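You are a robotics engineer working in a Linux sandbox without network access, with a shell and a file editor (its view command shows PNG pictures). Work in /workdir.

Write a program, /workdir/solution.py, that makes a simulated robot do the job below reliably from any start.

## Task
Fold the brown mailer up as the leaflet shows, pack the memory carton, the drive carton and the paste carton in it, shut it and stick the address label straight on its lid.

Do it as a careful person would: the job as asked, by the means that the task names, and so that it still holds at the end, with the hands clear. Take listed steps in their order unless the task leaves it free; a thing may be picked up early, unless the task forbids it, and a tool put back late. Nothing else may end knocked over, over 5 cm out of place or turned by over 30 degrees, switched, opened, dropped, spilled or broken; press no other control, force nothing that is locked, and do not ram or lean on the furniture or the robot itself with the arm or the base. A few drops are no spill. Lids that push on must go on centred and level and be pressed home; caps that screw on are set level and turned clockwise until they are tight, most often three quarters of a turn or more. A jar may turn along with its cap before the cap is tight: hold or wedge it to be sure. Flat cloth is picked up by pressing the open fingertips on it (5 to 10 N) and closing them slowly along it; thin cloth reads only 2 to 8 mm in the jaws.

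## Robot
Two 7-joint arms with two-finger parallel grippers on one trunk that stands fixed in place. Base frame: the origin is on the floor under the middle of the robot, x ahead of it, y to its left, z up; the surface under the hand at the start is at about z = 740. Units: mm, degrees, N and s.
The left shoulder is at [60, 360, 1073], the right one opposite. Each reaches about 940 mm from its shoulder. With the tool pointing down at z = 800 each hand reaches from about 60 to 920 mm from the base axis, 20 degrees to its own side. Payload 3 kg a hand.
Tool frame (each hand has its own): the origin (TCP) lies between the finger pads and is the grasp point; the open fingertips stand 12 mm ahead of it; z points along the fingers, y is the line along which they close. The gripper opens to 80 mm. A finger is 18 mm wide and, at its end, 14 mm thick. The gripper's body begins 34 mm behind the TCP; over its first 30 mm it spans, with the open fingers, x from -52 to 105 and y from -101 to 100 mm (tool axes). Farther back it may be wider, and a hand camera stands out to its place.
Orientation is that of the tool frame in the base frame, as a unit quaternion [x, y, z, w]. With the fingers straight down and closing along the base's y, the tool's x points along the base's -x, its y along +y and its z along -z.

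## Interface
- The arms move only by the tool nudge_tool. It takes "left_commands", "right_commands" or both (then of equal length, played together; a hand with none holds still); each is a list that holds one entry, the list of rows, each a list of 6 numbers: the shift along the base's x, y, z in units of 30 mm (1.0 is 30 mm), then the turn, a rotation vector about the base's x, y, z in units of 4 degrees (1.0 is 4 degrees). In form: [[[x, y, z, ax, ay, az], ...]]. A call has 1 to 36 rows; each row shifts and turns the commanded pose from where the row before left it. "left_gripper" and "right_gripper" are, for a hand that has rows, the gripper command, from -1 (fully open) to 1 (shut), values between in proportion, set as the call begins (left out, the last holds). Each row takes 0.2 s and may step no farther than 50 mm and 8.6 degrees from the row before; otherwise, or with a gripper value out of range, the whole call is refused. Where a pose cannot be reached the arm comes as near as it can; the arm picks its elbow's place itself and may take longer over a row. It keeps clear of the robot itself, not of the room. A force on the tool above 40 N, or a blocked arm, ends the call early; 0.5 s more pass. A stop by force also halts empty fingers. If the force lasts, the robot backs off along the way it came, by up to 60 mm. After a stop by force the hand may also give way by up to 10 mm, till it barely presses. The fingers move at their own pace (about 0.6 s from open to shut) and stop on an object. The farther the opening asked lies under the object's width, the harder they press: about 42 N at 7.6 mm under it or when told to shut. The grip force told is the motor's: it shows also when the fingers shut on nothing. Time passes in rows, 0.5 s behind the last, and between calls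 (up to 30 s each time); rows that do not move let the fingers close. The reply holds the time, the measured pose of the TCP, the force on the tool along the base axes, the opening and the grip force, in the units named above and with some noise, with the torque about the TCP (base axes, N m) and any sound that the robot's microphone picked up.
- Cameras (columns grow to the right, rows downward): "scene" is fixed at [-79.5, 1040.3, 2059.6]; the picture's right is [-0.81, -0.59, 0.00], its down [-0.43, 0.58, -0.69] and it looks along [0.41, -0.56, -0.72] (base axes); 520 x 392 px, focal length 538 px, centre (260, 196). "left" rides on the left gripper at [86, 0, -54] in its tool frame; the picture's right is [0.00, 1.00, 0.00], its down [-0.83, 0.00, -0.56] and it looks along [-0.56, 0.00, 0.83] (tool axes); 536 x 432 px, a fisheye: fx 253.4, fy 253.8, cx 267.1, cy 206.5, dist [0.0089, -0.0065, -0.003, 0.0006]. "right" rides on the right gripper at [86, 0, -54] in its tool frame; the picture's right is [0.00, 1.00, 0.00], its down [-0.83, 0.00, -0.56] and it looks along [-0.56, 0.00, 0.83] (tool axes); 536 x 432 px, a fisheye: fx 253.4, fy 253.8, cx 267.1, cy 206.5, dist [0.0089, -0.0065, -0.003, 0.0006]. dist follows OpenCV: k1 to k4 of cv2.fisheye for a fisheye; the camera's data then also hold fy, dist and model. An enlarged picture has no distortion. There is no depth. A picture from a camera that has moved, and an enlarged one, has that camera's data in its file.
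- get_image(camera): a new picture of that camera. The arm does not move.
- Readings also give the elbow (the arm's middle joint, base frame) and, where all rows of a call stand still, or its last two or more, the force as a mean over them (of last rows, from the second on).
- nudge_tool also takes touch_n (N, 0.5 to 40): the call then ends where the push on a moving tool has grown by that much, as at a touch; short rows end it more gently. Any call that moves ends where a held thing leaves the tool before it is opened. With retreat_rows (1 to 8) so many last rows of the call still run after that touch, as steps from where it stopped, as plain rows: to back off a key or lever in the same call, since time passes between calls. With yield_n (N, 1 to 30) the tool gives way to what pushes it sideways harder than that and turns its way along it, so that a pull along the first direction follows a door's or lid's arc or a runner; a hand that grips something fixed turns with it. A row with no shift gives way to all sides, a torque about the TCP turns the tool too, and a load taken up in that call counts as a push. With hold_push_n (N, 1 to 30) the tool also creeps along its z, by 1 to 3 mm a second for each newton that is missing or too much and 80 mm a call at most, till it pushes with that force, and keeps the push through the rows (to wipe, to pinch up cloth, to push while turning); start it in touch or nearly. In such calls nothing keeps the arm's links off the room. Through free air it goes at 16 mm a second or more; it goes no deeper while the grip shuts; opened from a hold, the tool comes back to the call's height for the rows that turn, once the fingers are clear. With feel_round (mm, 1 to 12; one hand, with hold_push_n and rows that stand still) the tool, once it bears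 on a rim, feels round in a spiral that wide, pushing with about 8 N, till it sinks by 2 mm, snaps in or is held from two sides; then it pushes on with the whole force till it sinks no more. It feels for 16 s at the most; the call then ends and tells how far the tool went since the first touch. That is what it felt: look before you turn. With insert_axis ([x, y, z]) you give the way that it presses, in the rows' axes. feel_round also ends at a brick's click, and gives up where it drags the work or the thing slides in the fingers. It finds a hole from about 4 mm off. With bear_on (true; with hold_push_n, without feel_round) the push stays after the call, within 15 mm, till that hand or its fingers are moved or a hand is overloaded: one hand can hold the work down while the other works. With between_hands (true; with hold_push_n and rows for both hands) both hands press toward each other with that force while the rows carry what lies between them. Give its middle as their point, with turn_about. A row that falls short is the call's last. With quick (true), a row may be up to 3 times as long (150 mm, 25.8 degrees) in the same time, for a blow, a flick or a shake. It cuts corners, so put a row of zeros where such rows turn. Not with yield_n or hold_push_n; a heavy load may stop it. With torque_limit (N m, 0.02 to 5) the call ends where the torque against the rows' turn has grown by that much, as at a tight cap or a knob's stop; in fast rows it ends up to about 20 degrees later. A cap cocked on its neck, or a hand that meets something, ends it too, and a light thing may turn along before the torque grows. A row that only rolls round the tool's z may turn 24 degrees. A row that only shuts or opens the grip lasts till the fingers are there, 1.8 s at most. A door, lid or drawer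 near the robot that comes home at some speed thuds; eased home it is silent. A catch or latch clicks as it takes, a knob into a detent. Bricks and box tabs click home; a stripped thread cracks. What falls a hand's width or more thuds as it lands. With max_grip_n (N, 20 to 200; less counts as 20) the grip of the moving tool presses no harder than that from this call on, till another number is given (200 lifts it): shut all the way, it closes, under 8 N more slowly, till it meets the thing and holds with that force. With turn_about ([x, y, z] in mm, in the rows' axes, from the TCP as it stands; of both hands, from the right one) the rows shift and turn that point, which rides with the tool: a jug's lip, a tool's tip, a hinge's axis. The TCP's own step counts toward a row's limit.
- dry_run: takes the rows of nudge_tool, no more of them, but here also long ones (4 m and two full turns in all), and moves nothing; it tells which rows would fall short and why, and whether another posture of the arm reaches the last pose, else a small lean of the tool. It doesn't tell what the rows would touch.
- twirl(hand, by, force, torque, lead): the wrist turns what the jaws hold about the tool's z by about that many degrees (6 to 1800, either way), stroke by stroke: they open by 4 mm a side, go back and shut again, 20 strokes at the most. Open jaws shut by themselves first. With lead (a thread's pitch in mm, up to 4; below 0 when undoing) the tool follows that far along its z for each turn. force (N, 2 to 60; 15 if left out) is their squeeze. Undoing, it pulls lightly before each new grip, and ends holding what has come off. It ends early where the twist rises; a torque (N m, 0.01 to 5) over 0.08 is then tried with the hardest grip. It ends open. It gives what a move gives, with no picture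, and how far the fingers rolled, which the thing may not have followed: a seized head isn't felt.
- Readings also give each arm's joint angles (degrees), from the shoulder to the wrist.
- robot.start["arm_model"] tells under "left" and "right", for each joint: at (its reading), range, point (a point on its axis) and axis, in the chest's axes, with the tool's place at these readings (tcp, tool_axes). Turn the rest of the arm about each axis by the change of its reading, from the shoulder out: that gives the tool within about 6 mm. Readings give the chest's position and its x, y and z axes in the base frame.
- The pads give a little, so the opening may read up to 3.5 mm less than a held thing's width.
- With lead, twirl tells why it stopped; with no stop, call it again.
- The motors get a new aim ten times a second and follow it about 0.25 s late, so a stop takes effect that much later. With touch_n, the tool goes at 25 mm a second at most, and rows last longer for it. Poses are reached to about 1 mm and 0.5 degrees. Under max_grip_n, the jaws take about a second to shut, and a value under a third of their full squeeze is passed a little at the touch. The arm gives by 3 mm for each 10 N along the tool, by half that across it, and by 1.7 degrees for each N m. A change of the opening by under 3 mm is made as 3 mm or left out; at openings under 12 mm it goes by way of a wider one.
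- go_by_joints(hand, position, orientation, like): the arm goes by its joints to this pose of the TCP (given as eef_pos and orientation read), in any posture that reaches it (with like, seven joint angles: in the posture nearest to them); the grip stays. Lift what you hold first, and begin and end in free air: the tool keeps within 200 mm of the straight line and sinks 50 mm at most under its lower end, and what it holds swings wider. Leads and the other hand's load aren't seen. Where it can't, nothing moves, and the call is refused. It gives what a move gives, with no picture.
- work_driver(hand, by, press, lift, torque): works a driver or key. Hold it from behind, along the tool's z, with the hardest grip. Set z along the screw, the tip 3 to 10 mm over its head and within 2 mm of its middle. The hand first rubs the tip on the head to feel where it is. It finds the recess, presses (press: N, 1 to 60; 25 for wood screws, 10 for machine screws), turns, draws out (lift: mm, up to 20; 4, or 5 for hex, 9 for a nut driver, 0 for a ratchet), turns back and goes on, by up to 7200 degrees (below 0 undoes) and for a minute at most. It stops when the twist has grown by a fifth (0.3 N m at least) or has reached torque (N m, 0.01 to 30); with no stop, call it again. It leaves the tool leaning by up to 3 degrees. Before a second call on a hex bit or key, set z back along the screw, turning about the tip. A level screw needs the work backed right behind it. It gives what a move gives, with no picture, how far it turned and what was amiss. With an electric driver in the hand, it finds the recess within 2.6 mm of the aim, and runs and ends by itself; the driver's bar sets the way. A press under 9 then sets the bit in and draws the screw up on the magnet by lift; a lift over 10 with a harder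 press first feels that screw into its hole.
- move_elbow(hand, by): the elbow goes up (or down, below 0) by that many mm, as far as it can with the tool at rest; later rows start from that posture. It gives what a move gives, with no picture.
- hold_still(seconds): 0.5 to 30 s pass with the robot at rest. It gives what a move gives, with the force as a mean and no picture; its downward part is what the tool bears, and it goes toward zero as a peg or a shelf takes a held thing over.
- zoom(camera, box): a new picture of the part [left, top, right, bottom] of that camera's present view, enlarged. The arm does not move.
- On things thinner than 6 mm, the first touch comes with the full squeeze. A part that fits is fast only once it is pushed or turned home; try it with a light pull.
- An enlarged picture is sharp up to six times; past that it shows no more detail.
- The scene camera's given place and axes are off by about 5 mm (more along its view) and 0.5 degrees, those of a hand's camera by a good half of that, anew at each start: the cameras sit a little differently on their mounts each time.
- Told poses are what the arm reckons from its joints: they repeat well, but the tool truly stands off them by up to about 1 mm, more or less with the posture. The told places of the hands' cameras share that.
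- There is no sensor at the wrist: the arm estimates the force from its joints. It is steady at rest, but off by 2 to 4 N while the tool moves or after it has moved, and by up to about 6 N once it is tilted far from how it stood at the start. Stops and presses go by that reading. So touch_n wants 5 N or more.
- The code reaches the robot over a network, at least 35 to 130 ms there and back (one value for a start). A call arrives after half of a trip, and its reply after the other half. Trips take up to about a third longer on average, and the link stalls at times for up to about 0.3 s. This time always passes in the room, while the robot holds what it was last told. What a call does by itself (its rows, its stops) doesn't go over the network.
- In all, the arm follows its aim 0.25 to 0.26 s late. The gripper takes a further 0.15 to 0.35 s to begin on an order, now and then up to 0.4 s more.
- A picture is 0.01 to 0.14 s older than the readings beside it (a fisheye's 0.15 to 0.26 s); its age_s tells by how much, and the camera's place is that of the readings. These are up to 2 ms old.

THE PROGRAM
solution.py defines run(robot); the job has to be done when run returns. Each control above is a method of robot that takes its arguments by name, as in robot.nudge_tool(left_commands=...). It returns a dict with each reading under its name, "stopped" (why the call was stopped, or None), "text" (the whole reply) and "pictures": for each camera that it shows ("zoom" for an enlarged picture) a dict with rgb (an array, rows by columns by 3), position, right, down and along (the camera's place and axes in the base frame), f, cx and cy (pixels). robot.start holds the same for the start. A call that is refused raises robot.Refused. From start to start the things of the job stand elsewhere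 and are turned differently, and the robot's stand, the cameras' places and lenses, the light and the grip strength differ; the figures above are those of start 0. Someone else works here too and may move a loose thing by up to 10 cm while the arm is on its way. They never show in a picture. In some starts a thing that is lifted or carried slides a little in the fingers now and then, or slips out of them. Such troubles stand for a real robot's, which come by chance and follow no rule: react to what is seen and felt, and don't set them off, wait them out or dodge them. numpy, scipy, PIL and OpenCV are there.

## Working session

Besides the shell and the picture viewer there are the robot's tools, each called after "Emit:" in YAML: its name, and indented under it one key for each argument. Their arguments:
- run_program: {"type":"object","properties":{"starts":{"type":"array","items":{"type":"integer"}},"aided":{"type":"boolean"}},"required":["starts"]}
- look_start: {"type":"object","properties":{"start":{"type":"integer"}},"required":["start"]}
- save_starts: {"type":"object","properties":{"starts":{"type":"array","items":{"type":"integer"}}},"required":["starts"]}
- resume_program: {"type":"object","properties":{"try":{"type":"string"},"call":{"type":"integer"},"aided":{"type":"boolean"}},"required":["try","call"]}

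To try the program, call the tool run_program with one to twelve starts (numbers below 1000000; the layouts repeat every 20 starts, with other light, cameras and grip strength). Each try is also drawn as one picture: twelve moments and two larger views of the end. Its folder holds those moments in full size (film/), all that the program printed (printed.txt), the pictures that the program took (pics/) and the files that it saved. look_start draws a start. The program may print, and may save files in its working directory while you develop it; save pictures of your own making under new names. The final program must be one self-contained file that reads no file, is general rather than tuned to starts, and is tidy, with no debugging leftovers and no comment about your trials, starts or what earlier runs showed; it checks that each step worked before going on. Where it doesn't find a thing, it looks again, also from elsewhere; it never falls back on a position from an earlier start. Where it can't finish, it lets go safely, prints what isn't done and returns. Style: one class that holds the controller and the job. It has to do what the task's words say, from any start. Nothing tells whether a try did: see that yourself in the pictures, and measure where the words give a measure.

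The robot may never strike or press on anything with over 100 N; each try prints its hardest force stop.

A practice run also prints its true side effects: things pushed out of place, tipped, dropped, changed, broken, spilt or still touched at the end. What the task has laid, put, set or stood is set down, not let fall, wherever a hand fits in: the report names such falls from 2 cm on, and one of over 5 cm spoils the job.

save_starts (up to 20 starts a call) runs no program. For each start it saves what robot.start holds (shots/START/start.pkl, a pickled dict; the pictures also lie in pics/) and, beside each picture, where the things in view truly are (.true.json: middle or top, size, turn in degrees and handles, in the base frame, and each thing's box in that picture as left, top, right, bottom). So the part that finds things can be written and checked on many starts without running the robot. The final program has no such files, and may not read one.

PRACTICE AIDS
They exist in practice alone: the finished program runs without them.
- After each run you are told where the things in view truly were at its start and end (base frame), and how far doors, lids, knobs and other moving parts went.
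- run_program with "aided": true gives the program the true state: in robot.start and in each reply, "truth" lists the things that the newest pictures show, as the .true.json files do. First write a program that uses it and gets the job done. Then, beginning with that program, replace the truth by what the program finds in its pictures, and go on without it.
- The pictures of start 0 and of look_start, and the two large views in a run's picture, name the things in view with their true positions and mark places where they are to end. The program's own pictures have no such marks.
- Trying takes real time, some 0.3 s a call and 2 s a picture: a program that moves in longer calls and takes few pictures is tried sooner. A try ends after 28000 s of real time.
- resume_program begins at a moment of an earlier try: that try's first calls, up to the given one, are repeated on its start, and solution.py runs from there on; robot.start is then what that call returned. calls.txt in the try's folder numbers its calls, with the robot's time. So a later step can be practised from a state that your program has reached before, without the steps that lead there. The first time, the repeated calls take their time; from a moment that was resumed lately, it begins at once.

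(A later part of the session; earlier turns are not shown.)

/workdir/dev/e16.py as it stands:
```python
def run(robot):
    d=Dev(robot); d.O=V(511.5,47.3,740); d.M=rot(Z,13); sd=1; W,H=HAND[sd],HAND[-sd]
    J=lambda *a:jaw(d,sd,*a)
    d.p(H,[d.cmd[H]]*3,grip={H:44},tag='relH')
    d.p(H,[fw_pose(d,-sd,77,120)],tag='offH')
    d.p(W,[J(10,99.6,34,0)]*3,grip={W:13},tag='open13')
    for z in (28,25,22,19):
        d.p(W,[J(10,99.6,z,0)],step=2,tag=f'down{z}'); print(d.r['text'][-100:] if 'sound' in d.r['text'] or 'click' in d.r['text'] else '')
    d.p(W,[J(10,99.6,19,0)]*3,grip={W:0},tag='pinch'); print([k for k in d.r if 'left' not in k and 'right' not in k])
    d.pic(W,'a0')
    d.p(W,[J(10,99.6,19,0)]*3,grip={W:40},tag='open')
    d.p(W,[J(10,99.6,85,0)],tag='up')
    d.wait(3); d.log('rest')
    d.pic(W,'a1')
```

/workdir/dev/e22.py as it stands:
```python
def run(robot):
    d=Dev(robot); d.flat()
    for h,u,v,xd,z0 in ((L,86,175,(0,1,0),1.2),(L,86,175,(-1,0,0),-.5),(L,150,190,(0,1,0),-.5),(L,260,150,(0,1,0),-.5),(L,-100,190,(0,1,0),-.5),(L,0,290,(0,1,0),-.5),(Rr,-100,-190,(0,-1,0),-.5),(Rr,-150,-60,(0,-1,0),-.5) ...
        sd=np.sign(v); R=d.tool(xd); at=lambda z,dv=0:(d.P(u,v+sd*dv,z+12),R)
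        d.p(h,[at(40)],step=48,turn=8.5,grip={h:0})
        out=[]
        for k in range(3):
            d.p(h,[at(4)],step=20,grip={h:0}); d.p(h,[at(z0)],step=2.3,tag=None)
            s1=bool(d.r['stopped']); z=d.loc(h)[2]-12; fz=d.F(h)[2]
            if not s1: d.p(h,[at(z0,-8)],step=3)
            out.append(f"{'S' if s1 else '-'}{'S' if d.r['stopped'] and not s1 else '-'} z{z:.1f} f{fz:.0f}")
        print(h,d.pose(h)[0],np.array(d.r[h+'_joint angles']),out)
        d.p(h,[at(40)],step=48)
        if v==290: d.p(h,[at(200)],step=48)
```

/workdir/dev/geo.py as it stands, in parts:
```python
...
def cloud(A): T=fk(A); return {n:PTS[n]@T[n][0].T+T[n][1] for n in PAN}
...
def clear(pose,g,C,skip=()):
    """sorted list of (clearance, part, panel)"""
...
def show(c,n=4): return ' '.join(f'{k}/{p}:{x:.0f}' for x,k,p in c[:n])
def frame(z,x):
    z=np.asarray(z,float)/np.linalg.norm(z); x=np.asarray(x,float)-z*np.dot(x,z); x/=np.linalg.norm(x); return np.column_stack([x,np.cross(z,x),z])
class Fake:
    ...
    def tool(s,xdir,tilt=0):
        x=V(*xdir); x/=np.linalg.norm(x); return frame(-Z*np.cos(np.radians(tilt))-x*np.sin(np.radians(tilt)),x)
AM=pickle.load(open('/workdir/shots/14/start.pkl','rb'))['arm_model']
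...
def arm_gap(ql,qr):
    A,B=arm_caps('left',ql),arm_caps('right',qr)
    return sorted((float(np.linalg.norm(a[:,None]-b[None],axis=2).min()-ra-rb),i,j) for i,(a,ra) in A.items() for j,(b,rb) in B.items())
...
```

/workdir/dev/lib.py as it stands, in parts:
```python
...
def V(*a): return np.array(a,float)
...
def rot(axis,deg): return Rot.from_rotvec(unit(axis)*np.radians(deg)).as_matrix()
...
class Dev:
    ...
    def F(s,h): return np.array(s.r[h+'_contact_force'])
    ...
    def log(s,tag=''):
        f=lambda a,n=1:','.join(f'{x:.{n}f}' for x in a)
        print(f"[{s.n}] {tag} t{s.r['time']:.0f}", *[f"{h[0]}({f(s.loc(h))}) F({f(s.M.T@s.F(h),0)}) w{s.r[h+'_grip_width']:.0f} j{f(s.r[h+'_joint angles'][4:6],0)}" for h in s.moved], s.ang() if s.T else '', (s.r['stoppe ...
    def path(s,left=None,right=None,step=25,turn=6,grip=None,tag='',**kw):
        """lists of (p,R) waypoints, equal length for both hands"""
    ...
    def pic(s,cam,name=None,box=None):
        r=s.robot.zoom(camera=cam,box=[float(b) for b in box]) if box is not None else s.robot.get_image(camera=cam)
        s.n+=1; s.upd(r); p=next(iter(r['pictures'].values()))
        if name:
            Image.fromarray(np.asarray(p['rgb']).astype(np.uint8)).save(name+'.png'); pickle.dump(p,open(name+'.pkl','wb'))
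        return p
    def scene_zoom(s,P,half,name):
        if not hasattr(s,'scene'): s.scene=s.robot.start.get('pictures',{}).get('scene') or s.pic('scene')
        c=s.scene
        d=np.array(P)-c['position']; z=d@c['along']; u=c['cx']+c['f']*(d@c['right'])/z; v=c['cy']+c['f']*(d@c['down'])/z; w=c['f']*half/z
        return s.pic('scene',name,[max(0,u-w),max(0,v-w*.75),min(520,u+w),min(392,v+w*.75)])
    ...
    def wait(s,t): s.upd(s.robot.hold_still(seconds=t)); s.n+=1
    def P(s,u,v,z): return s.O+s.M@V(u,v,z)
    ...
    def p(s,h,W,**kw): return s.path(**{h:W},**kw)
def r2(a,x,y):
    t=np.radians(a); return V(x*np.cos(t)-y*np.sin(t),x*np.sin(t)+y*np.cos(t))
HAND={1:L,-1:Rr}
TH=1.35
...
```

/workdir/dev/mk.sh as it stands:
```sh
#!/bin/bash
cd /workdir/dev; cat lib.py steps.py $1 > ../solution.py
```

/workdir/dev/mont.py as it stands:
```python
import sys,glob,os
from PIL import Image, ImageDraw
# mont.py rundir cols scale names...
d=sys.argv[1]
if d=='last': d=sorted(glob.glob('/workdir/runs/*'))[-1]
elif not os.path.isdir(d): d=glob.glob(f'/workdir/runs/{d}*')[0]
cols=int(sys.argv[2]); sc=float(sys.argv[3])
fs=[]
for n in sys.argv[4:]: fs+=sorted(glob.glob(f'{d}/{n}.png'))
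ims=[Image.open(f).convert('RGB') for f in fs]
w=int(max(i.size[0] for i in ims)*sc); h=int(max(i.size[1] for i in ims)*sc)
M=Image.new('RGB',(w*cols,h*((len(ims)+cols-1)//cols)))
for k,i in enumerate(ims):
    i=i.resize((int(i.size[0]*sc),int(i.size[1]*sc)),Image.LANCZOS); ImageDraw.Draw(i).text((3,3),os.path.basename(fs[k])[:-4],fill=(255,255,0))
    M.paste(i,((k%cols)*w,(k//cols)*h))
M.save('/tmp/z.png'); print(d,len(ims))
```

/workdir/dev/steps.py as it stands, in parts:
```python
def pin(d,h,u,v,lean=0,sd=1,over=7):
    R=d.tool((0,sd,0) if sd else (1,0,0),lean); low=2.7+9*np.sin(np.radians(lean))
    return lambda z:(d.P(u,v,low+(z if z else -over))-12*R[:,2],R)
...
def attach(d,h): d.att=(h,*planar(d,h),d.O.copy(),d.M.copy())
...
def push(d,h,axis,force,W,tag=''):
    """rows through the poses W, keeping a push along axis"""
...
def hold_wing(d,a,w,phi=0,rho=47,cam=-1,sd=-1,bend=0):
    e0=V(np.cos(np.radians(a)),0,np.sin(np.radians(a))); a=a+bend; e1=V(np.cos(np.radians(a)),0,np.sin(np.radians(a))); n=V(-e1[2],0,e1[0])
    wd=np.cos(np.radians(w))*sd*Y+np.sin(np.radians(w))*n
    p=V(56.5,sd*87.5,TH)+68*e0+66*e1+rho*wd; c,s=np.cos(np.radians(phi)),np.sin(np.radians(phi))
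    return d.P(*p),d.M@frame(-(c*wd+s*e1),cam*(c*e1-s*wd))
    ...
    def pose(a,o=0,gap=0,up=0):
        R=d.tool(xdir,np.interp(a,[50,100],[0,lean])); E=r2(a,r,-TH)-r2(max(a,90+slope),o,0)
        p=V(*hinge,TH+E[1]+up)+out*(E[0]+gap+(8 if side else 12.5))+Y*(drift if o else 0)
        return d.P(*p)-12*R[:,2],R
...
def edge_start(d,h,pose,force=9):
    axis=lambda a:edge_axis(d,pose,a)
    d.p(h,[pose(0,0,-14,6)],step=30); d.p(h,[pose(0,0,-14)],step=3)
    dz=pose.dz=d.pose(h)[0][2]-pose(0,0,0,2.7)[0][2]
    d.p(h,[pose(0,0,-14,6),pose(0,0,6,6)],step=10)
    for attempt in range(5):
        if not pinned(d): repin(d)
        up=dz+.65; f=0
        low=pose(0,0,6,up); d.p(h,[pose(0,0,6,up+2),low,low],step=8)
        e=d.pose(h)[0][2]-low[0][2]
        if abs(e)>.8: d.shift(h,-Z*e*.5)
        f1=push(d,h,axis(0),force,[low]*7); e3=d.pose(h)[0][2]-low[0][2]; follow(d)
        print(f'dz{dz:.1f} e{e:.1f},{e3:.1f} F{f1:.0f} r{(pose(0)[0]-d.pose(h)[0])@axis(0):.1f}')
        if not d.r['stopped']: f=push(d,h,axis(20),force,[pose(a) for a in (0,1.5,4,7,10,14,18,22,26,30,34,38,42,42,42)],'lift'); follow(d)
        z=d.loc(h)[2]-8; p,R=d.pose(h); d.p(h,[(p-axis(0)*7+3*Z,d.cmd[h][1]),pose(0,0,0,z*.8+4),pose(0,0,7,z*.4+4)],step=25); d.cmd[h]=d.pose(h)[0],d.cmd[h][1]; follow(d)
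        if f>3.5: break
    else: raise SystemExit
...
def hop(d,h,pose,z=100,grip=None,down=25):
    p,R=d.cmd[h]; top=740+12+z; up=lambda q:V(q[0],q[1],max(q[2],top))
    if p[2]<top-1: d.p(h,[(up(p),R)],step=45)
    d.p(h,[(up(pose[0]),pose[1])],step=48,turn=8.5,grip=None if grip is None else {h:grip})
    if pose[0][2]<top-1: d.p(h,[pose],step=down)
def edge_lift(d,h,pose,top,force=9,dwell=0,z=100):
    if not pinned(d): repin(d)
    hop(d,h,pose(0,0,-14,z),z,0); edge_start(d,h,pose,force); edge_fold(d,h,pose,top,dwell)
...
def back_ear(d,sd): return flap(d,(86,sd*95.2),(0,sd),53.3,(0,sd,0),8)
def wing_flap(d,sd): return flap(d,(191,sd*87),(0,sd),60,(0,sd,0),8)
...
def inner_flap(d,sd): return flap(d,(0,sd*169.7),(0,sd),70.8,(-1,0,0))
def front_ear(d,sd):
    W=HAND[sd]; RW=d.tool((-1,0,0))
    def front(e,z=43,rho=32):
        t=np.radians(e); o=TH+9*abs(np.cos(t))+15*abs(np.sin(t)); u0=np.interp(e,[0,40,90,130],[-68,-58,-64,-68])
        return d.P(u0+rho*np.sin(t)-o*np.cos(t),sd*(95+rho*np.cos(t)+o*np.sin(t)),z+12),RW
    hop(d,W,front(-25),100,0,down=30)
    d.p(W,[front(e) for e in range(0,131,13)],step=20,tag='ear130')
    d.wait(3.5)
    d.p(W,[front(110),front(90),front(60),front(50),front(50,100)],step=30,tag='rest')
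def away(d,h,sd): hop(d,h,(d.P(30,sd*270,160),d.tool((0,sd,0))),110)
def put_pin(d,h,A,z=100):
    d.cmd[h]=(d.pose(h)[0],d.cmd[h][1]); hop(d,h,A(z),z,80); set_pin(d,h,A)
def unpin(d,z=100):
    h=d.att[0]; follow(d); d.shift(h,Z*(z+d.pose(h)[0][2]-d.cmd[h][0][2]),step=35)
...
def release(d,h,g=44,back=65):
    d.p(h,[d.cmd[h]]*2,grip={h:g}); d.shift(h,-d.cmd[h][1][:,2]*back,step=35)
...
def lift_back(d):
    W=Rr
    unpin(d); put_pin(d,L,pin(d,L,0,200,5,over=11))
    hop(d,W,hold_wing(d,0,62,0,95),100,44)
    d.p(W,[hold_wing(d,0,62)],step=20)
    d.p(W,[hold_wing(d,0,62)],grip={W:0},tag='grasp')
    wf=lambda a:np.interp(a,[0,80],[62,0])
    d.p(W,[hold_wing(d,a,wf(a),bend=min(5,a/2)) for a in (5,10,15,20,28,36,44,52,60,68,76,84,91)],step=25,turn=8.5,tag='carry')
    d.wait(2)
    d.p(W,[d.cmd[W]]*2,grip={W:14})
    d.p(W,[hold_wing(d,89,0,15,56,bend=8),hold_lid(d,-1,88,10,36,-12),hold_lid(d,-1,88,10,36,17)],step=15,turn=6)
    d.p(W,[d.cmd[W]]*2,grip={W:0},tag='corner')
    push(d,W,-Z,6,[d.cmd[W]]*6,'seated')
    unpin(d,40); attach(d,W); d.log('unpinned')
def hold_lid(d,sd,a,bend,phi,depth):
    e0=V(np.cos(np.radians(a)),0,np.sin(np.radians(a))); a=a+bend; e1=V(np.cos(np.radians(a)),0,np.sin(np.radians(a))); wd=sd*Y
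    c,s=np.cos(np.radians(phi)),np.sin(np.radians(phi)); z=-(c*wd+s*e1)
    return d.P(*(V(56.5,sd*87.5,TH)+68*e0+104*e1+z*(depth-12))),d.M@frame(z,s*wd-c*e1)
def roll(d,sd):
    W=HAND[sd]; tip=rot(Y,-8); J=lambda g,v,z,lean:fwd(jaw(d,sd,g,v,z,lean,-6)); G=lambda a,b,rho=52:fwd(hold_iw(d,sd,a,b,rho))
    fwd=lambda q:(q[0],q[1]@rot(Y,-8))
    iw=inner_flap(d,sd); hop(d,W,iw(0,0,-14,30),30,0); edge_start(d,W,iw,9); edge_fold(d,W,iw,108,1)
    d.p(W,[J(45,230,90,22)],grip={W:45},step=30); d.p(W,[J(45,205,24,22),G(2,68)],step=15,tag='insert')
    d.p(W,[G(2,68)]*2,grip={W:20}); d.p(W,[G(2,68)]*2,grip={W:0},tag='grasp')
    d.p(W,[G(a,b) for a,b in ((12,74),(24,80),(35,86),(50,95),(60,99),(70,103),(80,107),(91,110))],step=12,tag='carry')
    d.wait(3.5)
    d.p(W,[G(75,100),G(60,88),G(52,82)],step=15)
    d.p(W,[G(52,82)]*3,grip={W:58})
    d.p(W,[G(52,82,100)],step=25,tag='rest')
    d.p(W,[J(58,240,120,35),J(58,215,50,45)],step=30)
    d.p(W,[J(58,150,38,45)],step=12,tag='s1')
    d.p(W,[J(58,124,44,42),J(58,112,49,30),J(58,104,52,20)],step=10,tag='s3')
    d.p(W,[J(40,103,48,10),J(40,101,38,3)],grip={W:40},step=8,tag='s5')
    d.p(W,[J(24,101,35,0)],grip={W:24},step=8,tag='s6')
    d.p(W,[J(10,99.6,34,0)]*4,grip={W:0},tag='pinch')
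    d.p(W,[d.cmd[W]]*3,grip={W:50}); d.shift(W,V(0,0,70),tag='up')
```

Emit:
run_program:
  starts: [11]
  aided: true

```text
start 11: the program ran to its end; ended at 256 s after 147 calls; force stops 0; side effects: none; picture: runs/053_start11/film.png
truly, at the start (base frame, mm): brown mailer middle [428.0, 93.0, 741.0], turned -80.0 degrees; memory carton middle [384.0, -212.0, 748.0], turned 17.0 degrees; brown mailer inside top [431.0, 93.0, 743.0], turned -80.0 degrees; drive carton middle [577.0, -258.0, 748.0], turned 14.0 degrees; paste carton middle [723.0, -181.0, 748.0], turned 47.0 degrees; address label middle [685.0, 341.0, 815.0], turned -119.0 degrees; brown mailer left back ear middle [493.0, 227.0, 741.0], turned to 0.0 degrees (shut 90.0, open 0.0); brown mailer back wall middle [517.0, 109.0, 741.0], turned to -0.0 degrees (shut 90.0, open 0.0); brown mailer left outer wall middle [404.0, 223.0, 741.0], turned to -0.0 degrees (shut 90.0, open 0.0); brown mailer left lid wing middle [584.0, 235.0, 741.0], turned to 0.0 degrees (shut 90.0, open 0.0); brown mailer lid middle [604.0, 125.0, 741.0], turned to -0.0 degrees (shut 90.0, open 0.0); brown mailer left wall top middle [397.0, 260.0, 741.0], turned to 0.0 degrees (shut 90.0, open 0.0); brown mailer left inner wall middle [390.0, 296.0, 741.0], turned to 0.0 degrees (shut 90.0, open 0.0); brown mailer left front ear middle [318.0, 194.0, 741.0], turned to -0.0 degrees (shut 90.0, open 0.0); brown mailer front wall middle [339.0, 76.0, 741.0], turned to 0.0 degrees (shut 90.0, open 0.0); brown mailer right back ear middle [537.0, -9.0, 741.0], turned to 0.0 degrees (shut 90.0, open 0.0)
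truly, at the end (base frame, mm): brown mailer middle [501.0, 10.0, 776.0], turned -84.0 degrees; memory carton middle [384.0, -212.0, 748.0], turned 17.0 degrees; brown mailer inside top [505.0, 10.0, 775.0], turned -84.0 degrees; drive carton middle [577.0, -258.0, 748.0], turned 14.0 degrees; paste carton middle [723.0, -181.0, 748.0], turned 47.0 degrees; address label middle [685.0, 341.0, 815.0], turned -119.0 degrees; brown mailer front wall middle [473.0, 7.0, 838.0], turned to 85.5 degrees (shut 90.0, open 0.0); brown mailer left inner wall middle [480.0, 215.0, 774.0], turned to -1.1 degrees (shut 90.0, open 0.0); brown mailer right front ear middle [499.0, -103.0, 827.0], turned to 46.7 degrees (shut 90.0, open 0.0); brown mailer left front ear middle [484.0, 109.0, 824.0], turned to 78.2 degrees (shut 90.0, open 0.0); brown mailer left wall top middle [484.0, 179.0, 776.0], turned to -1.4 degrees (shut 90.0, open 0.0); brown mailer right back ear middle [588.0, -84.0, 766.0], turned to 74.0 degrees (shut 90.0, open 0.0); brown mailer right outer wall middle [513.0, -122.0, 776.0], turned to 0.0 degrees (shut 90.0, open 0.0); brown mailer back wall middle [580.0, 18.0, 742.0], turned to 36.3 degrees (shut 90.0, open 0.0); brown mailer left outer wall middle [488.0, 142.0, 776.0], turned to -0.0 degrees (shut 90.0, open 0.0); brown mailer left back ear middle [569.0, 118.0, 766.0], turned to 74.8 degrees (shut 90.0, open 0.0)
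truly, parts that move: brown mailer left back ear turns from 90 (shut) to 0 (open) degrees: 0 at the start, -0.1 to 132.2 on the way, 74.8 at the end; brown mailer back wall turns from 90 (shut) to 0 (open) degrees: -0 at the start, -0 to 37.3 on the way, 36.3 at the end; brown mailer left outer wall turns from 90 (shut) to 0 (open) degrees: -0 at the start, -0 to 0.9 on the way, -0 at the end; brown mailer left lid wing turns from 90 (shut) to 0 (open) degrees: 0 at the start, 0 to 0.3 on the way, 0.3 at the end; brown mailer lid turns from 90 (shut) to 0 (open) degrees: -0 at the start, -0 to 9.4 on the way, 0.2 at the end; brown mailer left wall top turns from 90 (shut) to 0 (open) degrees: 0 at the start, -1.4 to 0 on the way, -1.4 at the end; brown mailer left inner wall turns from 90 (shut) to 0 (open) degrees: 0 at the start, -1.1 to 0.6 on the way, -1.1 at the end; brown mailer left front ear turns from 90 (shut) to 0 (open) degrees: -0 at the start, -12.7 to 137.5 on the way, 78.2 at the end
6] pin t130 l(135.6,59.2,16.1) F(-3,-1,23) w80 j18,23 LBE=75 LFE=78 | M [480, 75, 742] -90 t0  
dz0.1 e0.4,0.4 F10 r-0.5
[83] lift t141 r(86.4,-140.4,50.5) F(2,-6,5) w0 j-32,34 LBE=75 RBE=46 RFE=47 | M [481, 77, 742] -90 t0  
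[87] lift2 t148 r(85.9,-124.5,50.2) F(0,-1,-0) w0 j-31,33 LBE=75 RBE=68 RFE=47 | M [481, 77, 742] -90 t0  
[88] arc t150 r(86.3,-77.8,45.4) F(1,-1,2) w0 j-29,29 LBE=75 RBE=131 RFE=47 | M [481, 77, 742] -90 t0  
[90] free t156 r(87.0,-138.3,75.9) F(-0,2,0) w0 j-28,33 LBE=75 RBE=74 RFE=47 | M [481, 77, 742] -90 t0  
dz0.0 e0.4,0.1 F9 r-0.4
[98] lift t168 r(192.4,-136.5,54.9) F(-3,-8,6) w0 j-29,45 LBE=75 LFE=78 RBE=74 RLW=45 | M [481, 76, 742] -89 t0  
[102] lift2 t174 r(190.8,-118.9,56.0) F(0,-2,1) w0 j-28,44 LBE=75 LFE=78 RBE=74 RLW=68 | M [481, 76, 742] -89 t0  
[103] arc t176 r(190.6,-86.3,61.2) F(2,-2,2) w0 j-25,41 LBE=75 LFE=78 RBE=74 RLW=104 | M [481, 76, 742] -89 t0  
[105] free t180 r(190.5,-145.1,73.4) F(2,0,1) w0 j-27,45 LBE=75 LFE=78 RBE=74 RLW=57 | M [481, 76, 742] -89 t0  
[110] pin t186 l(-0.2,200.9,15.6) F(-2,1,25) w80 j23,8 LBE=75 LFE=78 RBE=74 RLW=57 | M [480, 76, 742] -89 t0  
[115] grasp t194 r(190.6,-110.2,43.6) F(-1,1,1) w3 j14,26 LBE=75 LFE=78 RBE=74 RLW=61 | M [480, 76, 742] -89 t0  
[116] carry t199 r(48.4,-136.6,136.2) F(2,-4,2) w3 j23,22 LBE=75 LFE=78 L=9 RBE=74 RFE=47 | M [477, 76, 742] -90 t0  
[120] corner t207 r(44.5,-85.4,170.2) F(1,-2,3) w0 j28,1 BW=37 LBE=75 LFE=78 RBE=74 RFE=47 RLW=30 | M [477, 76, 742] -90 t0  
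[121] seated t208 r(44.3,-85.4,167.6) F(1,-0,1) w0 j28,1 BW=37 LBE=75 LFE=78 RBE=74 RFE=47 RLW=30 | M [477, 76, 742] -90 t0  
[122] unpinned t209 l(-2.0,201.9,56.5) F(-1,0,-2) w80 j20,14 BW=37 LBE=75 LFE=78 RBE=74 RFE=47 RLW=30 | M [477, 76, 742] -90 t0  
dz0.4 e1.2,0.8 F1 r-10.1
[130] lift t222 l(-0.4,190.2,48.8) F(-1,-0,-0) w0 j30,16 BW=36 FW=86 LBE=75 LFE=78 RBE=74 RFE=47 | M [500, 14, 776] -85 t37  
dz0.4 e0.5,0.7 F-1 r-10.9
[134] lift t230 l(-0.6,186.1,47.4) F(-1,0,-2) w0 j29,15 BW=36 FW=86 LBE=75 LFE=78 RBE=74 RFE=47 | M [501, 10, 776] -84 t37  
dz0.4 e0.6,0.4 F1 r-11.5
[138] lift t238 l(-0.6,187.8,48.2) F(-1,0,0) w0 j28,15 BW=36 FW=86 LBE=75 LFE=78 RBE=74 RFE=47 | M [501, 10, 776] -84 t37  
dz0.4 e0.1,-0.2 F-1 r-9.0
[142] lift t246 l(-0.7,189.5,47.2) F(-2,-0,-0) w0 j28,15 BW=36 FW=86 LBE=75 LFE=78 RBE=74 RFE=47 | M [501, 10, 776] -84 t37  
dz0.4 e-0.8,-0.4 F-1 r-9.4
[146] lift t255 l(0.1,188.5,46.9) F(-1,0,-2) w0 j27,15 BW=36 FW=86 LBE=75 LFE=78 RBE=74 RFE=47 | M [501, 10, 776] -84 t37
```

```bash
cd /workdir; head -22 runs/053_start11/printed.txt | cut -c1-160; sed -n '115,123p' runs/053_start11/calls.txt; ls runs/053_start11/film
```

```text
flat [427.7  92.9 740. ] 10.402880576088176
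[4] pin t6 l(60.4,42.6,17.1) F(-0,-2,23) w80 j64,4  | M [428, 92, 741] -80 t0  
dz0.4 e-0.0,0.1 F9 r-1.1
[10] lift t16 r(-117.6,-24.1,58.7) F(-7,-4,3) w0 j-19,21 FW=42 | M [429, 93, 741] -79 t0  
[15] pin t21 l(120.9,46.6,17.1) F(-1,-2,23) w80 j48,11 FW=16 | M [428, 93, 742] -79 t0  
[18] lift2 t27 r(-110.2,-80.0,62.9) F(-6,1,2) w0 j-18,17 BW=6 FW=44 | M [430, 93, 748] -79 t6  
[20] press t33 r(-20.8,-82.7,39.7) F(-12,-3,18) w0 j-14,14 FW=147 RFE=-22 | M [432, 92, 741] -77 t0  
[22] free t38 r(-110.8,-81.2,90.8) F(0,0,0) w0 j-11,18 FW=87 RFE=-13 | M [432, 92, 742] -77 t0  
[27] front t44 r(-61.3,-65.5,59.4) F(-0,-1,2) w3 j1,3 FW=86 RFE=-13 | M [431, 91, 742] -78 t0  
[28] moved t46 r(-29.0,-79.5,59.9) F(-0,1,0) w3 j4,2 FW=86 LFE=-13 RFE=-13 | M [479, 73, 742] -90 t0  
est 479.9 75.6 -89.8
[31] ear130 t52 l(-31.1,89.7,54.8) F(-1,2,-1) w0 j6,15 FW=86 LFE=137 RFE=-13 | M [480, 72, 742] -90 t0  
[33] rest t58 l(-46.7,131.0,111.7) F(-1,-0,-2) w0 j1,22 FW=86 LFE=78 RFE=-13 | M [480, 73, 742] -90 t0  
[41] front t69 l(-60.4,66.3,58.1) F(-1,0,-2) w3 j72,8 FW=86 LFE=78 RFE=-13 | M [480, 73, 742] -90 t0  
[44] ear130 t76 r(-28.4,-101.7,56.4) F(4,-32,12) w0 j-16,23 FW=87 LFE=78 RFE=83 | M [488, 96, 742] -81 t0  
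[46] rest t81 r(-47.7,-131.2,112.3) F(-1,0,1) w0 j-10,27 FW=86 LFE=78 RFE=47 | M [480, 76, 742] -90 t0  
[54] pin t94 r(100.7,-60.4,15.6) F(-0,-0,22) w80 j-26,26 FW=86 RFE=47 | M [480, 76, 742] -90 t0  
dz0.5 e0.1,-0.4 F9 r0.5
[61] lift t106 l(86.4,142.0,50.1) F(-1,7,4) w0 j8,23 LBE=45 | M [480, 75, 742] -90 t0  
[65] lift2 t112 l(86.3,128.6,52.6) F(-0,2,-0) w0 j8,23 LBE=65 LFE=78 | M [480, 75, 742] -90 t0  
[66] arc t114 l(85.7,78.7,45.5) F(0,1,1) w0 j16,21 LBE=132 LFE=78 | M [480, 75, 742] -90 t0  
[68] free t120 l(85.7,140.1,74.7) F(-1,-0,-0) w0 j9,25 LBE=75 | M [480, 75, 742] -90 t0  
115 194.5 s nudge_tool
116 199.3 s nudge_tool
117 201.8 s hold_still
118 203.0 s nudge_tool
119 205.7 s nudge_tool
120 206.8 s nudge_tool
121 208.4 s nudge_tool
122 209.3 s nudge_tool
123 212.1 s nudge_tool
00_0s.png
01_16s.png
02_33s.png
03_49s.png
04_69s.png
05_87s.png
06_112s.png
07_133s.png
08_158s.png
09_190s.png
10_225s.png
11_256s.png
```

```bash
cd /workdir && cat > dev/e27.py <<'E'
def run(robot):
    d=Dev(robot); d.O=V(480,74.5,740); d.M=rot(Z,0); sd=-1; W=Rr; RW=d.tool((-1,0,0))
    def front(e,z=43,rho=32):
        t=np.radians(e); o=TH+9*abs(np.cos(t))+15*abs(np.sin(t)); u0=np.interp(e,[0,40,90,130],[-68,-58,-64,-68])
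        return d.P(u0+rho*np.sin(t)-o*np.cos(t),sd*(95+rho*np.cos(t)+o*np.sin(t)),z+12),RW
    d.p(W,[front(e) for e in (0,13,26,39)],step=20)
    for e in (52,65,78,91):
        d.p(W,[front(e)],step=20); d.moved=(L,Rr); d.log(f'e{e}')
        if np.linalg.norm(d.F(W))>8: break
    print(d.r['left_joint angles'],d.r['right_joint angles'])
    d.scene_zoom(d.P(-30,0,150),260,'a'); d.pic(L,'b'); d.pic(Rr,'c')
E
dev/mk.sh e27.py
```

```text
(no output)
```

Emit:
resume_program:
  try: "053_start11"
  call: 43
  aided: true

```text
start 11: the program ran to its end; ended at 78 s after 9 calls; force stops 0; side effects: parcel front is still touched; parcel right front ear is still touched; picture: runs/054_start11/film.png
truly, at the start (base frame, mm): brown mailer middle [428.0, 93.0, 741.0], turned -80.0 degrees; memory carton middle [384.0, -212.0, 748.0], turned 17.0 degrees; brown mailer inside top [431.0, 93.0, 743.0], turned -80.0 degrees; drive carton middle [577.0, -258.0, 748.0], turned 14.0 degrees; paste carton middle [723.0, -181.0, 748.0], turned 47.0 degrees; address label middle [685.0, 341.0, 815.0], turned -119.0 degrees; brown mailer left back ear middle [493.0, 227.0, 741.0], turned to 0.0 degrees (shut 90.0, open 0.0); brown mailer back wall middle [517.0, 109.0, 741.0], turned to -0.0 degrees (shut 90.0, open 0.0); brown mailer left outer wall middle [404.0, 223.0, 741.0], turned to -0.0 degrees (shut 90.0, open 0.0); brown mailer left lid wing middle [584.0, 235.0, 741.0], turned to 0.0 degrees (shut 90.0, open 0.0); brown mailer lid middle [604.0, 125.0, 741.0], turned to -0.0 degrees (shut 90.0, open 0.0); brown mailer left wall top middle [397.0, 260.0, 741.0], turned to 0.0 degrees (shut 90.0, open 0.0); brown mailer left inner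 wall middle [390.0, 296.0, 741.0], turned to 0.0 degrees (shut 90.0, open 0.0); brown mailer left front ear middle [318.0, 194.0, 741.0], turned to -0.0 degrees (shut 90.0, open 0.0); brown mailer front wall middle [339.0, 76.0, 741.0], turned to 0.0 degrees (shut 90.0, open 0.0); brown mailer right back ear middle [537.0, -9.0, 741.0], turned to 0.0 degrees (shut 90.0, open 0.0)
truly, at the end (base frame, mm): brown mailer middle [487.0, 82.0, 742.0], turned -84.0 degrees; memory carton middle [384.0, -212.0, 748.0], turned 17.0 degrees; drive carton middle [577.0, -258.0, 748.0], turned 14.0 degrees; paste carton middle [723.0, -181.0, 748.0], turned 47.0 degrees; address label middle [685.0, 341.0, 815.0], turned -119.0 degrees; brown mailer right front ear middle [464.0, -19.0, 776.0], turned to 84.2 degrees (shut 90.0, open 0.0); brown mailer left front ear middle [442.0, 178.0, 776.0], turned to 78.4 degrees (shut 90.0, open 0.0); brown mailer front wall middle [429.0, 75.0, 775.0], turned to 86.5 degrees (shut 90.0, open 0.0); brown mailer right outer wall middle [502.0, -50.0, 742.0], turned to 0.0 degrees (shut 90.0, open 0.0); brown mailer right wall top middle [506.0, -87.0, 742.0], turned to 0.0 degrees (shut 90.0, open 0.0); brown mailer left outer wall middle [472.0, 214.0, 742.0], turned to 0.1 degrees (shut 90.0, open 0.0); brown mailer right inner wall middle [510.0, -123.0, 742.0], turned to 0.0 degrees (shut 90.0, open 0.0); brown mailer left wall top middle [468.0, 251.0, 742.0], turned to -0.0 degrees (shut 90.0, open 0.0); brown mailer right back ear middle [589.0, -28.0, 742.0], turned to 0.2 degrees (shut 90.0, open 0.0); brown mailer left inner wall middle [464.0, 287.0, 742.0], turned to -0.0 degrees (shut 90.0, open 0.0); brown mailer left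 back ear middle [562.0, 211.0, 742.0], turned to 0.1 degrees (shut 90.0, open 0.0)
truly, parts that move: brown mailer left back ear turns from 90 (shut) to 0 (open) degrees: 0 at the start, 0 to 0.1 on the way, 0.1 at the end; brown mailer back wall turns from 90 (shut) to 0 (open) degrees: -0 at the start, -0 to 6.4 on the way, 0 at the end; brown mailer left outer wall turns from 90 (shut) to 0 (open) degrees: -0 at the start, -0 to 0.9 on the way, 0.1 at the end; brown mailer left lid wing turns from 90 (shut) to 0 (open) degrees: 0 at the start, 0 to 0.1 on the way, 0.1 at the end; brown mailer lid turns from 90 (shut) to 0 (open) degrees: -0 at the start, -0 to -0 on the way, -0 at the end; brown mailer left wall top turns from 90 (shut) to 0 (open) degrees: 0 at the start, 0 to 0 on the way, -0 at the end; brown mailer left inner wall turns from 90 (shut) to 0 (open) degrees: 0 at the start, 0 to 0 on the way, -0 at the end; brown mailer left front ear turns from 90 (shut) to 0 (open) degrees: -0 at the start, -12.7 to 137.5 on the way, 78.4 at the end
[2] e52 t75 l(-60.0,67.8,58.0) F(1,2,0) w4 j72,7 r(-46.4,-130.2,54.7) F(-6,-2,1) w0 j-16,20 FW=86 LFE=78 RFE=24 | M [487, 80, 741] -84 t0  
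[3] e65 t76 l(-59.9,68.2,57.8) F(0,2,1) w4 j72,7 r(-40.6,-127.6,55.0) F(-4,-2,4) w0 j-16,21 FW=86 LFE=78 RFE=35 | M [487, 81, 741] -84 t0  
[4] e78 t76 l(-60.0,68.3,57.8) F(-1,3,2) w4 j72,7 r(-35.0,-121.1,55.4) F(-3,-4,4) w0 j-16,22 FW=86 LFE=78 RFE=62 | M [487, 81, 741] -84 t0  
[5] e91 t77 l(-60.2,69.0,57.9) F(1,6,-0) w4 j72,7 r(-31.9,-113.6,55.3) F(-2,-6,2) w0 j-16,22 FW=86 LFE=78 RFE=84 | M [487, 82, 742] -84 t0  
[30.3, 16.0, 7.6, 149.3, 72.2, 7.3, -123.2] [21.9, 24.3, 15.4, 135.2, -16.1, 22.1, 51.2]
```

```bash
cd /workdir && python3 dev/mont.py 054 3 0.9 a b c; python3 - <<'E'
import sys; sys.path.insert(0,'/workdir/dev')
from geo import *
print(arm_gap([30.3, 16.0, 7.6, 149.3, 72.2, 7.3, -123.2],[21.9, 24.3, 15.4, 135.2, -16.1, 22.1, 51.2])[:4]); print(AM['left']['range'],AM['right']['range'])
E
```

```text
/workdir/runs/054_start11 3
[(46.232436829835194, 'w5', 'w5'), (46.75487585211661, 'block', 'hand'), (46.99064397491887, 'w5', 'col'), (48.557613890734245, 'w5', 'l6')]
[[-164.0, 164.0], [-99.0, 99.0], [-164.0, 164.0], [6.0, 174.0], [-164.0, 164.0], [-33.0, 179.0], [-209.0, 119.0]] [[-164.0, 164.0], [-99.0, 99.0], [-164.0, 164.0], [6.0, 174.0], [-164.0, 164.0], [-33.0, 179.0], [-209.0, 119.0]]
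```

View /tmp/z.png

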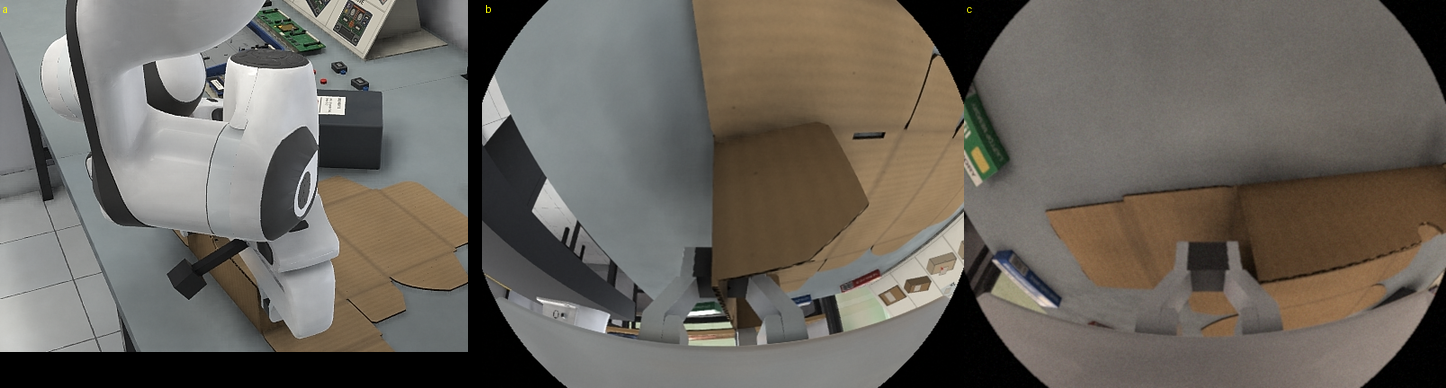

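```bash
cd /workdir && python3 - <<'E'
s=open('dev/steps.py').read()
i=s.index('def front_ear'); j=s.index('def away')
s=s[:i]+'''def front_ear(d,sd):
    W=HAND[sd]; RW=d.tool((-1,0,0))
    def front(e,z=42):
        c=r2(e,38,-TH)
        return d.P(-60+c[1]+np.interp(e,[75,105],[-9,9]),sd*(95+c[0]+18),z+12),RW
    hop(d,W,front(-32),100,0,down=30)
    d.p(W,[front(e) for e in range(-10,135,12)],step=20,tag='ear130')
    d.wait(3.5)
    d.p(W,[front(110),front(90),front(65),front(55),front(55,100)],step=30,tag='rest')
'''+s[j:]
s=s.replace("d.p(W,[hold_wing(d,89,0,15,56,bend=8),hold_lid(d,-1,88,10,36,-12),hold_lid(d,-1,88,10,36,17)],step=15,turn=6)","d.p(W,[hold_lid(d,-1,90,6,15,118,76),hold_lid(d,-1,89,8,32,100,86),hold_lid(d,-1,88,10)],step=15,turn=6)")
i=s.index('def hold_lid'); j=s.index('def roll')
s=s[:i]+'''def hold_lid(d,sd,a,bend,phi=36,v=74,r=93,back=0):
    e0=V(np.cos(np.radians(a)),0,np.sin(np.radians(a))); a=a+bend; e1=V(np.cos(np.radians(a)),0,np.sin(np.radians(a))); wd=sd*Y
    c,s=np.cos(np.radians(phi)),np.sin(np.radians(phi)); z=-(c*wd+s*e1)
    return d.P(*(V(56.5,sd*v,TH)+68*e0+r*e1-z*(back+12))),d.M@frame(z,s*wd-c*e1)
'''+s[j:]
s=s.replace("grip={W:14})","grip={W:12.5})").replace("    d.wait(2)\n    d.p(W,[d.cmd[W]]*2,grip={W:12.5})","    d.wait(3)\n    d.p(W,[d.cmd[W]]*2,grip={W:12.5})")
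s=s.replace("tag='corner')\n","tag='corner')\n    if d.r['right_grip_width']<1.5: raise SystemExit\n").replace("range(5):\n        if not pinned","range(3):\n        if not pinned")
open('dev/steps.py','w').write(s)
E
python3 - <<'E'
import sys; sys.path.insert(0,'/workdir/dev')
import geo; from geo import *
exec(open('/workdir/dev/lib.py').read()); exec(open('/workdir/dev/steps.py').read())
d=Fake()
C=cloud(dict(BW=88,L=10,FW=87,RBE=74,LBE=74,RFE=74,LFE=74))
W=[hold_wing(d,91,0,bend=5),hold_lid(d,-1,90,6,15,118,76),hold_lid(d,-1,89,8,32,100,86),hold_lid(d,-1,88,10)]
for a,b in zip(W,W[1:]):
    for t in (.5,1):
        R=Slerp([0,1],Rot.from_matrix([a[1],b[1]]))(t).as_matrix(); p=a[0]+t*(b[0]-a[0]); print(p+12*R[:,2],show(clear((p,R),70,C),2))
E
cat > dev/e27.py <<'E'
def run(robot):
    d=Dev(robot); d.O=V(480,74,740); d.M=rot(Z,0); attach(d,L)
    front_ear(d,-1); release(d,L); away(d,L,1)
    put_pin(d,Rr,pin(d,Rr,100,-58,10,-1,over=10))
    edge_lift(d,L,back_ear(d,1),132,dwell=3.5)
    unpin(d); away(d,Rr,-1)
    put_pin(d,L,pin(d,L,135,58,10,1,over=10))
    edge_lift(d,Rr,back_ear(d,-1),132,dwell=3.5)
    edge_lift(d,Rr,wing_flap(d,-1),105,dwell=2)
    lift_back(d)
    roll(d,1)
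    d.scene_zoom(d.P(0,0,60),200,'a'); d.log('look')
E
dev/mk.sh e27.py
```

```text
[  48.5 -120.1  139.9] body/RLW:16 block/RLW:32
[  48.6 -118.   144.9] body/RLW:15 f+/RLW:33
[  47.9 -108.9  149.8] body/RLW:9 f+/RLW:33
[  47.2 -100.   154.7] body/RLW:7 cam/RLW:33
[ 46.6 -87.  158. ] body/RLW:6 block/T:20
[ 45.9 -74.  161.4] body/RLW:7 block/T:9
```

Emit:
resume_program:
  try: "053_start11"
  call: 43
  aided: true

```text
start 11: the program ran to its end; ended at 245 s after 101 calls; force stops 0; side effects: parcel right dust is still touched; picture: runs/055_start11/film.png
truly, at the start (base frame, mm): brown mailer middle [428.0, 93.0, 741.0], turned -80.0 degrees; memory carton middle [384.0, -212.0, 748.0], turned 17.0 degrees; brown mailer inside top [431.0, 93.0, 743.0], turned -80.0 degrees; drive carton middle [577.0, -258.0, 748.0], turned 14.0 degrees; paste carton middle [723.0, -181.0, 748.0], turned 47.0 degrees; address label middle [685.0, 341.0, 815.0], turned -119.0 degrees; brown mailer left back ear middle [493.0, 227.0, 741.0], turned to 0.0 degrees (shut 90.0, open 0.0); brown mailer back wall middle [517.0, 109.0, 741.0], turned to -0.0 degrees (shut 90.0, open 0.0); brown mailer left outer wall middle [404.0, 223.0, 741.0], turned to -0.0 degrees (shut 90.0, open 0.0); brown mailer left lid wing middle [584.0, 235.0, 741.0], turned to 0.0 degrees (shut 90.0, open 0.0); brown mailer lid middle [604.0, 125.0, 741.0], turned to -0.0 degrees (shut 90.0, open 0.0); brown mailer left wall top middle [397.0, 260.0, 741.0], turned to 0.0 degrees (shut 90.0, open 0.0); brown mailer left inner wall middle [390.0, 296.0, 741.0], turned to 0.0 degrees (shut 90.0, open 0.0); brown mailer left front ear middle [318.0, 194.0, 741.0], turned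 to -0.0 degrees (shut 90.0, open 0.0); brown mailer front wall middle [339.0, 76.0, 741.0], turned to 0.0 degrees (shut 90.0, open 0.0); brown mailer right back ear middle [537.0, -9.0, 741.0], turned to 0.0 degrees (shut 90.0, open 0.0)
truly, at the end (base frame, mm): brown mailer middle [465.0, 100.0, 760.0], turned -96.0 degrees; memory carton middle [384.0, -212.0, 748.0], turned 17.0 degrees; drive carton middle [577.0, -258.0, 748.0], turned 14.0 degrees; paste carton middle [723.0, -181.0, 748.0], turned 47.0 degrees; address label middle [685.0, 341.0, 815.0], turned -119.0 degrees; brown mailer right lid wing middle [529.0, -2.0, 897.0], turned to -5.0 degrees (shut 90.0, open 0.0); brown mailer left inner wall middle [485.0, 305.0, 746.0], turned to 1.0 degrees (shut 90.0, open 0.0); brown mailer left wall top middle [482.0, 268.0, 746.0], turned to 1.1 degrees (shut 90.0, open 0.0); brown mailer right back ear middle [500.0, 1.0, 816.0], turned to 74.5 degrees (shut 90.0, open 0.0); brown mailer left outer wall middle [478.0, 231.0, 746.0], turned to 6.4 degrees (shut 90.0, open 0.0); brown mailer lid middle [538.0, 109.0, 881.0], turned to 28.5 degrees (shut 90.0, open 0.0); brown mailer left front ear middle [435.0, 208.0, 781.0], turned to 78.2 degrees (shut 90.0, open 0.0); brown mailer left back ear middle [521.0, 202.0, 789.0], turned to 73.0 degrees (shut 90.0, open 0.0); brown mailer tuck flap middle [527.0, 122.0, 965.0], turned to 0.0 degrees (shut 90.0, open 0.0); brown mailer right front ear middle [414.0, 9.0, 807.0], turned to 74.7 degrees (shut 90.0, open 0.0); brown mailer right outer wall middle [452.0, -30.0, 778.0], turned to -0.6 degrees (shut 90.0, open 0.0)
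truly, parts that move: brown mailer left back ear turns from 90 (shut) to 0 (open) degrees: 0 at the start, 0 to 131.2 on the way, 73 at the end; brown mailer back wall turns from 90 (shut) to 0 (open) degrees: -0 at the start, -0 to 58.7 on the way, 58.7 at the end; brown mailer left outer wall turns from 90 (shut) to 0 (open) degrees: -0 at the start, -7.3 to 15.7 on the way, 6.4 at the end; brown mailer left lid wing turns from 90 (shut) to 0 (open) degrees: 0 at the start, -2 to 0.3 on the way, -1 at the end; brown mailer lid turns from 90 (shut) to 0 (open) degrees: -0 at the start, -0 to 41.7 on the way, 28.5 at the end; brown mailer left wall top turns from 90 (shut) to 0 (open) degrees: 0 at the start, -0.5 to 4.5 on the way, 1.1 at the end; brown mailer left inner wall turns from 90 (shut) to 0 (open) degrees: 0 at the start, 0 to 6.2 on the way, 1 at the end; brown mailer left front ear turns from 90 (shut) to 0 (open) degrees: -0 at the start, -0 to 79 on the way, 78.2 at the end
2) F(-1,1,-1) w0 j8,24 LBE=66 LFE=78 | M [480, 72, 742] -90 t0  
[26] arc t116 l(85.9,77.9,45.4) F(0,0,-1) w0 j16,22 LBE=131 LFE=78 RFE=75 | M [480, 72, 742] -90 t0  
[28] free t121 l(86.4,139.6,75.4) F(-0,1,-1) w0 j9,26 LBE=74 LFE=78 | M [480, 72, 742] -90 t0  
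[36] pin t131 l(135.7,59.6,16.0) F(-1,1,21) w80 j18,23 LBE=74 LFE=78 | M [480, 72, 742] -90 t0  
dz-0.1 e0.2,-0.2 F9 r0.8
[43] lift t143 r(85.7,-141.9,49.9) F(-3,-5,5) w0 j-32,34 LBE=74 RBE=46 RFE=75 | M [480, 72, 742] -90 t0  
[47] lift2 t149 r(85.6,-124.6,50.8) F(1,-2,-0) w0 j-31,33 LBE=74 RBE=70 RFE=75 | M [480, 72, 742] -90 t0  
[48] arc t151 r(86.1,-78.4,45.6) F(-1,-2,4) w0 j-29,29 LBE=74 RBE=132 RFE=75 | M [480, 72, 742] -90 t0  
[50] free t157 r(87.0,-139.1,76.1) F(0,2,1) w0 j-28,34 LBE=74 RBE=75 RFE=75 | M [480, 72, 742] -90 t0  
dz-0.1 e-0.0,-0.2 F9 r0.8
[58] lift t170 r(191.9,-137.9,54.9) F(0,-8,5) w0 j-29,45 LBE=74 LFE=78 RBE=75 RLW=46 | M [481, 72, 742] -89 t0  
  !! 59 right err 2.6 0.5 
[62] lift2 t177 r(190.9,-118.9,54.9) F(0,-0,-0) w0 j-28,44 LBE=74 LFE=78 RBE=75 RLW=69 | M [481, 72, 742] -89 t0  
[63] arc t179 r(190.7,-85.7,61.0) F(0,-1,2) w0 j-25,41 LBE=74 LFE=78 RBE=75 RLW=106 | M [481, 72, 742] -89 t0  
[65] free t183 r(190.9,-145.0,75.0) F(-1,3,1) w0 j-27,45 LBE=74 LFE=78 RBE=75 RLW=58 | M [481, 72, 742] -89 t0  
[70] pin t189 l(0.7,201.1,15.7) F(-0,0,24) w80 j23,8 LBE=74 LFE=78 RBE=75 RLW=58 | M [480, 72, 742] -89 t0  
[75] grasp t196 r(189.7,-110.4,43.1) F(1,1,1) w3 j14,26 LBE=74 LFE=78 RBE=75 RLW=62 | M [480, 72, 742] -89 t0  
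[76] carry t201 r(47.3,-136.6,136.0) F(3,-4,3) w3 j22,22 LBE=74 LFE=78 L=9 RBE=75 RFE=75 | M [477, 72, 742] -90 t0  
[80] corner t211 r(47.5,-90.1,173.0) F(6,-15,13) w11 j27,-1 LBE=74 LFE=78 LOW=15 RBE=75 RFE=75 RLW=28 | M [480, 76, 767] -89 t15  
[81] seated t212 r(47.4,-89.5,174.5) F(6,-9,6) w10 j27,-0 LBE=74 LFE=78 LLW=-2 LOW=16 RBE=75 RFE=75 RLW=27 | M [480, 76, 768] -89 t16  
[82] unpinned t214 l(-1.4,202.1,55.9) F(-0,5,-1) w80 j22,14 BW=58 LBE=74 LFE=78 LOW=4 L=28 RBE=75 RLW=-4 | M [465, 106, 760] -95 t12  
dz1.6 e3.1,1.1 F5 r-4.6
[90] lift t226 l(1.2,197.4,50.1) F(-1,0,-2) w0 j29,16 LBE=73 LFE=78 LOW=5 L=28 RBE=74 RLW=-6 | M [466, 103, 760] -96 t9  
dz1.6 e1.3,1.1 F5 r1.1
[95] lift t235 l(-0.2,200.8,49.1) F(-1,0,-1) w0 j29,16 LBE=73 LFE=78 LOW=6 L=28 RBE=74 RLW=-5 | M [466, 101, 760] -96 t9  
dz1.6 e1.1,0.9 F6 r2.5
[100] lift t244 l(-0.1,203.9,49.8) F(-1,-0,-1) w0 j28,16 LBE=73 LFE=78 LOW=6 L=28 RBE=74 RFE=75 RLW=-5 | M [465, 100, 760] -96 t9
```

```bash
cd /workdir && sed -n '118,122p' runs/055_start11/calls.txt && python3 - <<'E'
s=open('dev/steps.py').read()
i=s.index("    d.p(W,[d.cmd[W]]*2,grip={W:12.5})"); j=s.index('def hold_lid')
s=s[:i]+'''def regrip_lid(d):
    W=Rr
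    d.p(W,[hold_wing(d,a,np.interp(a,[44,85],[25,0]),bend=2) for a in (84,76,68,60,52,44)],step=28,turn=8.5,tag='down')
    d.p(W,[d.cmd[W]]*3,grip={W:76},tag='rest')
    d.p(W,[hold_lid(d,-1,42,2,15,124,76),hold_lid(d,-1,42,2,34,104,88),hold_lid(d,-1,42,2)],step=20,turn=8,tag='at corner')
    d.p(W,[d.cmd[W]]*2,grip={W:0},tag='corner')
    if d.r['right_grip_width']<1.5: raise SystemExit
    d.p(W,[hold_lid(d,-1,a,np.interp(a,[42,60],[2,10])) for a in (48,56,64,72,80,88)],step=25,turn=8.5,tag='up')
    push(d,W,-Z,6,[d.cmd[W]]*8,'seated')
    unpin(d,40); attach(d,W); d.pic('scene'); d.log('unpinned')
'''+s[j:]
open('dev/steps.py','w').write(s)
E
cat > dev/e27.py <<'E'
def run(robot):
    d=Dev(robot); d.O=V(480.5,72.5,740); d.M=rot(Z,.5); attach(d,L); d.cmd[L]=(d.pose(L)[0]-9*Z,d.pose(L)[1])
    regrip_lid(d)
    roll(d,1)
    d.scene_zoom(d.P(0,0,60),200,'a'); d.log('look')
E
dev/mk.sh e27.py
```

```text
118 196.3 s nudge_tool
119 201.2 s nudge_tool
120 204.7 s hold_still
121 207.0 s nudge_tool
122 209.7 s nudge_tool
```

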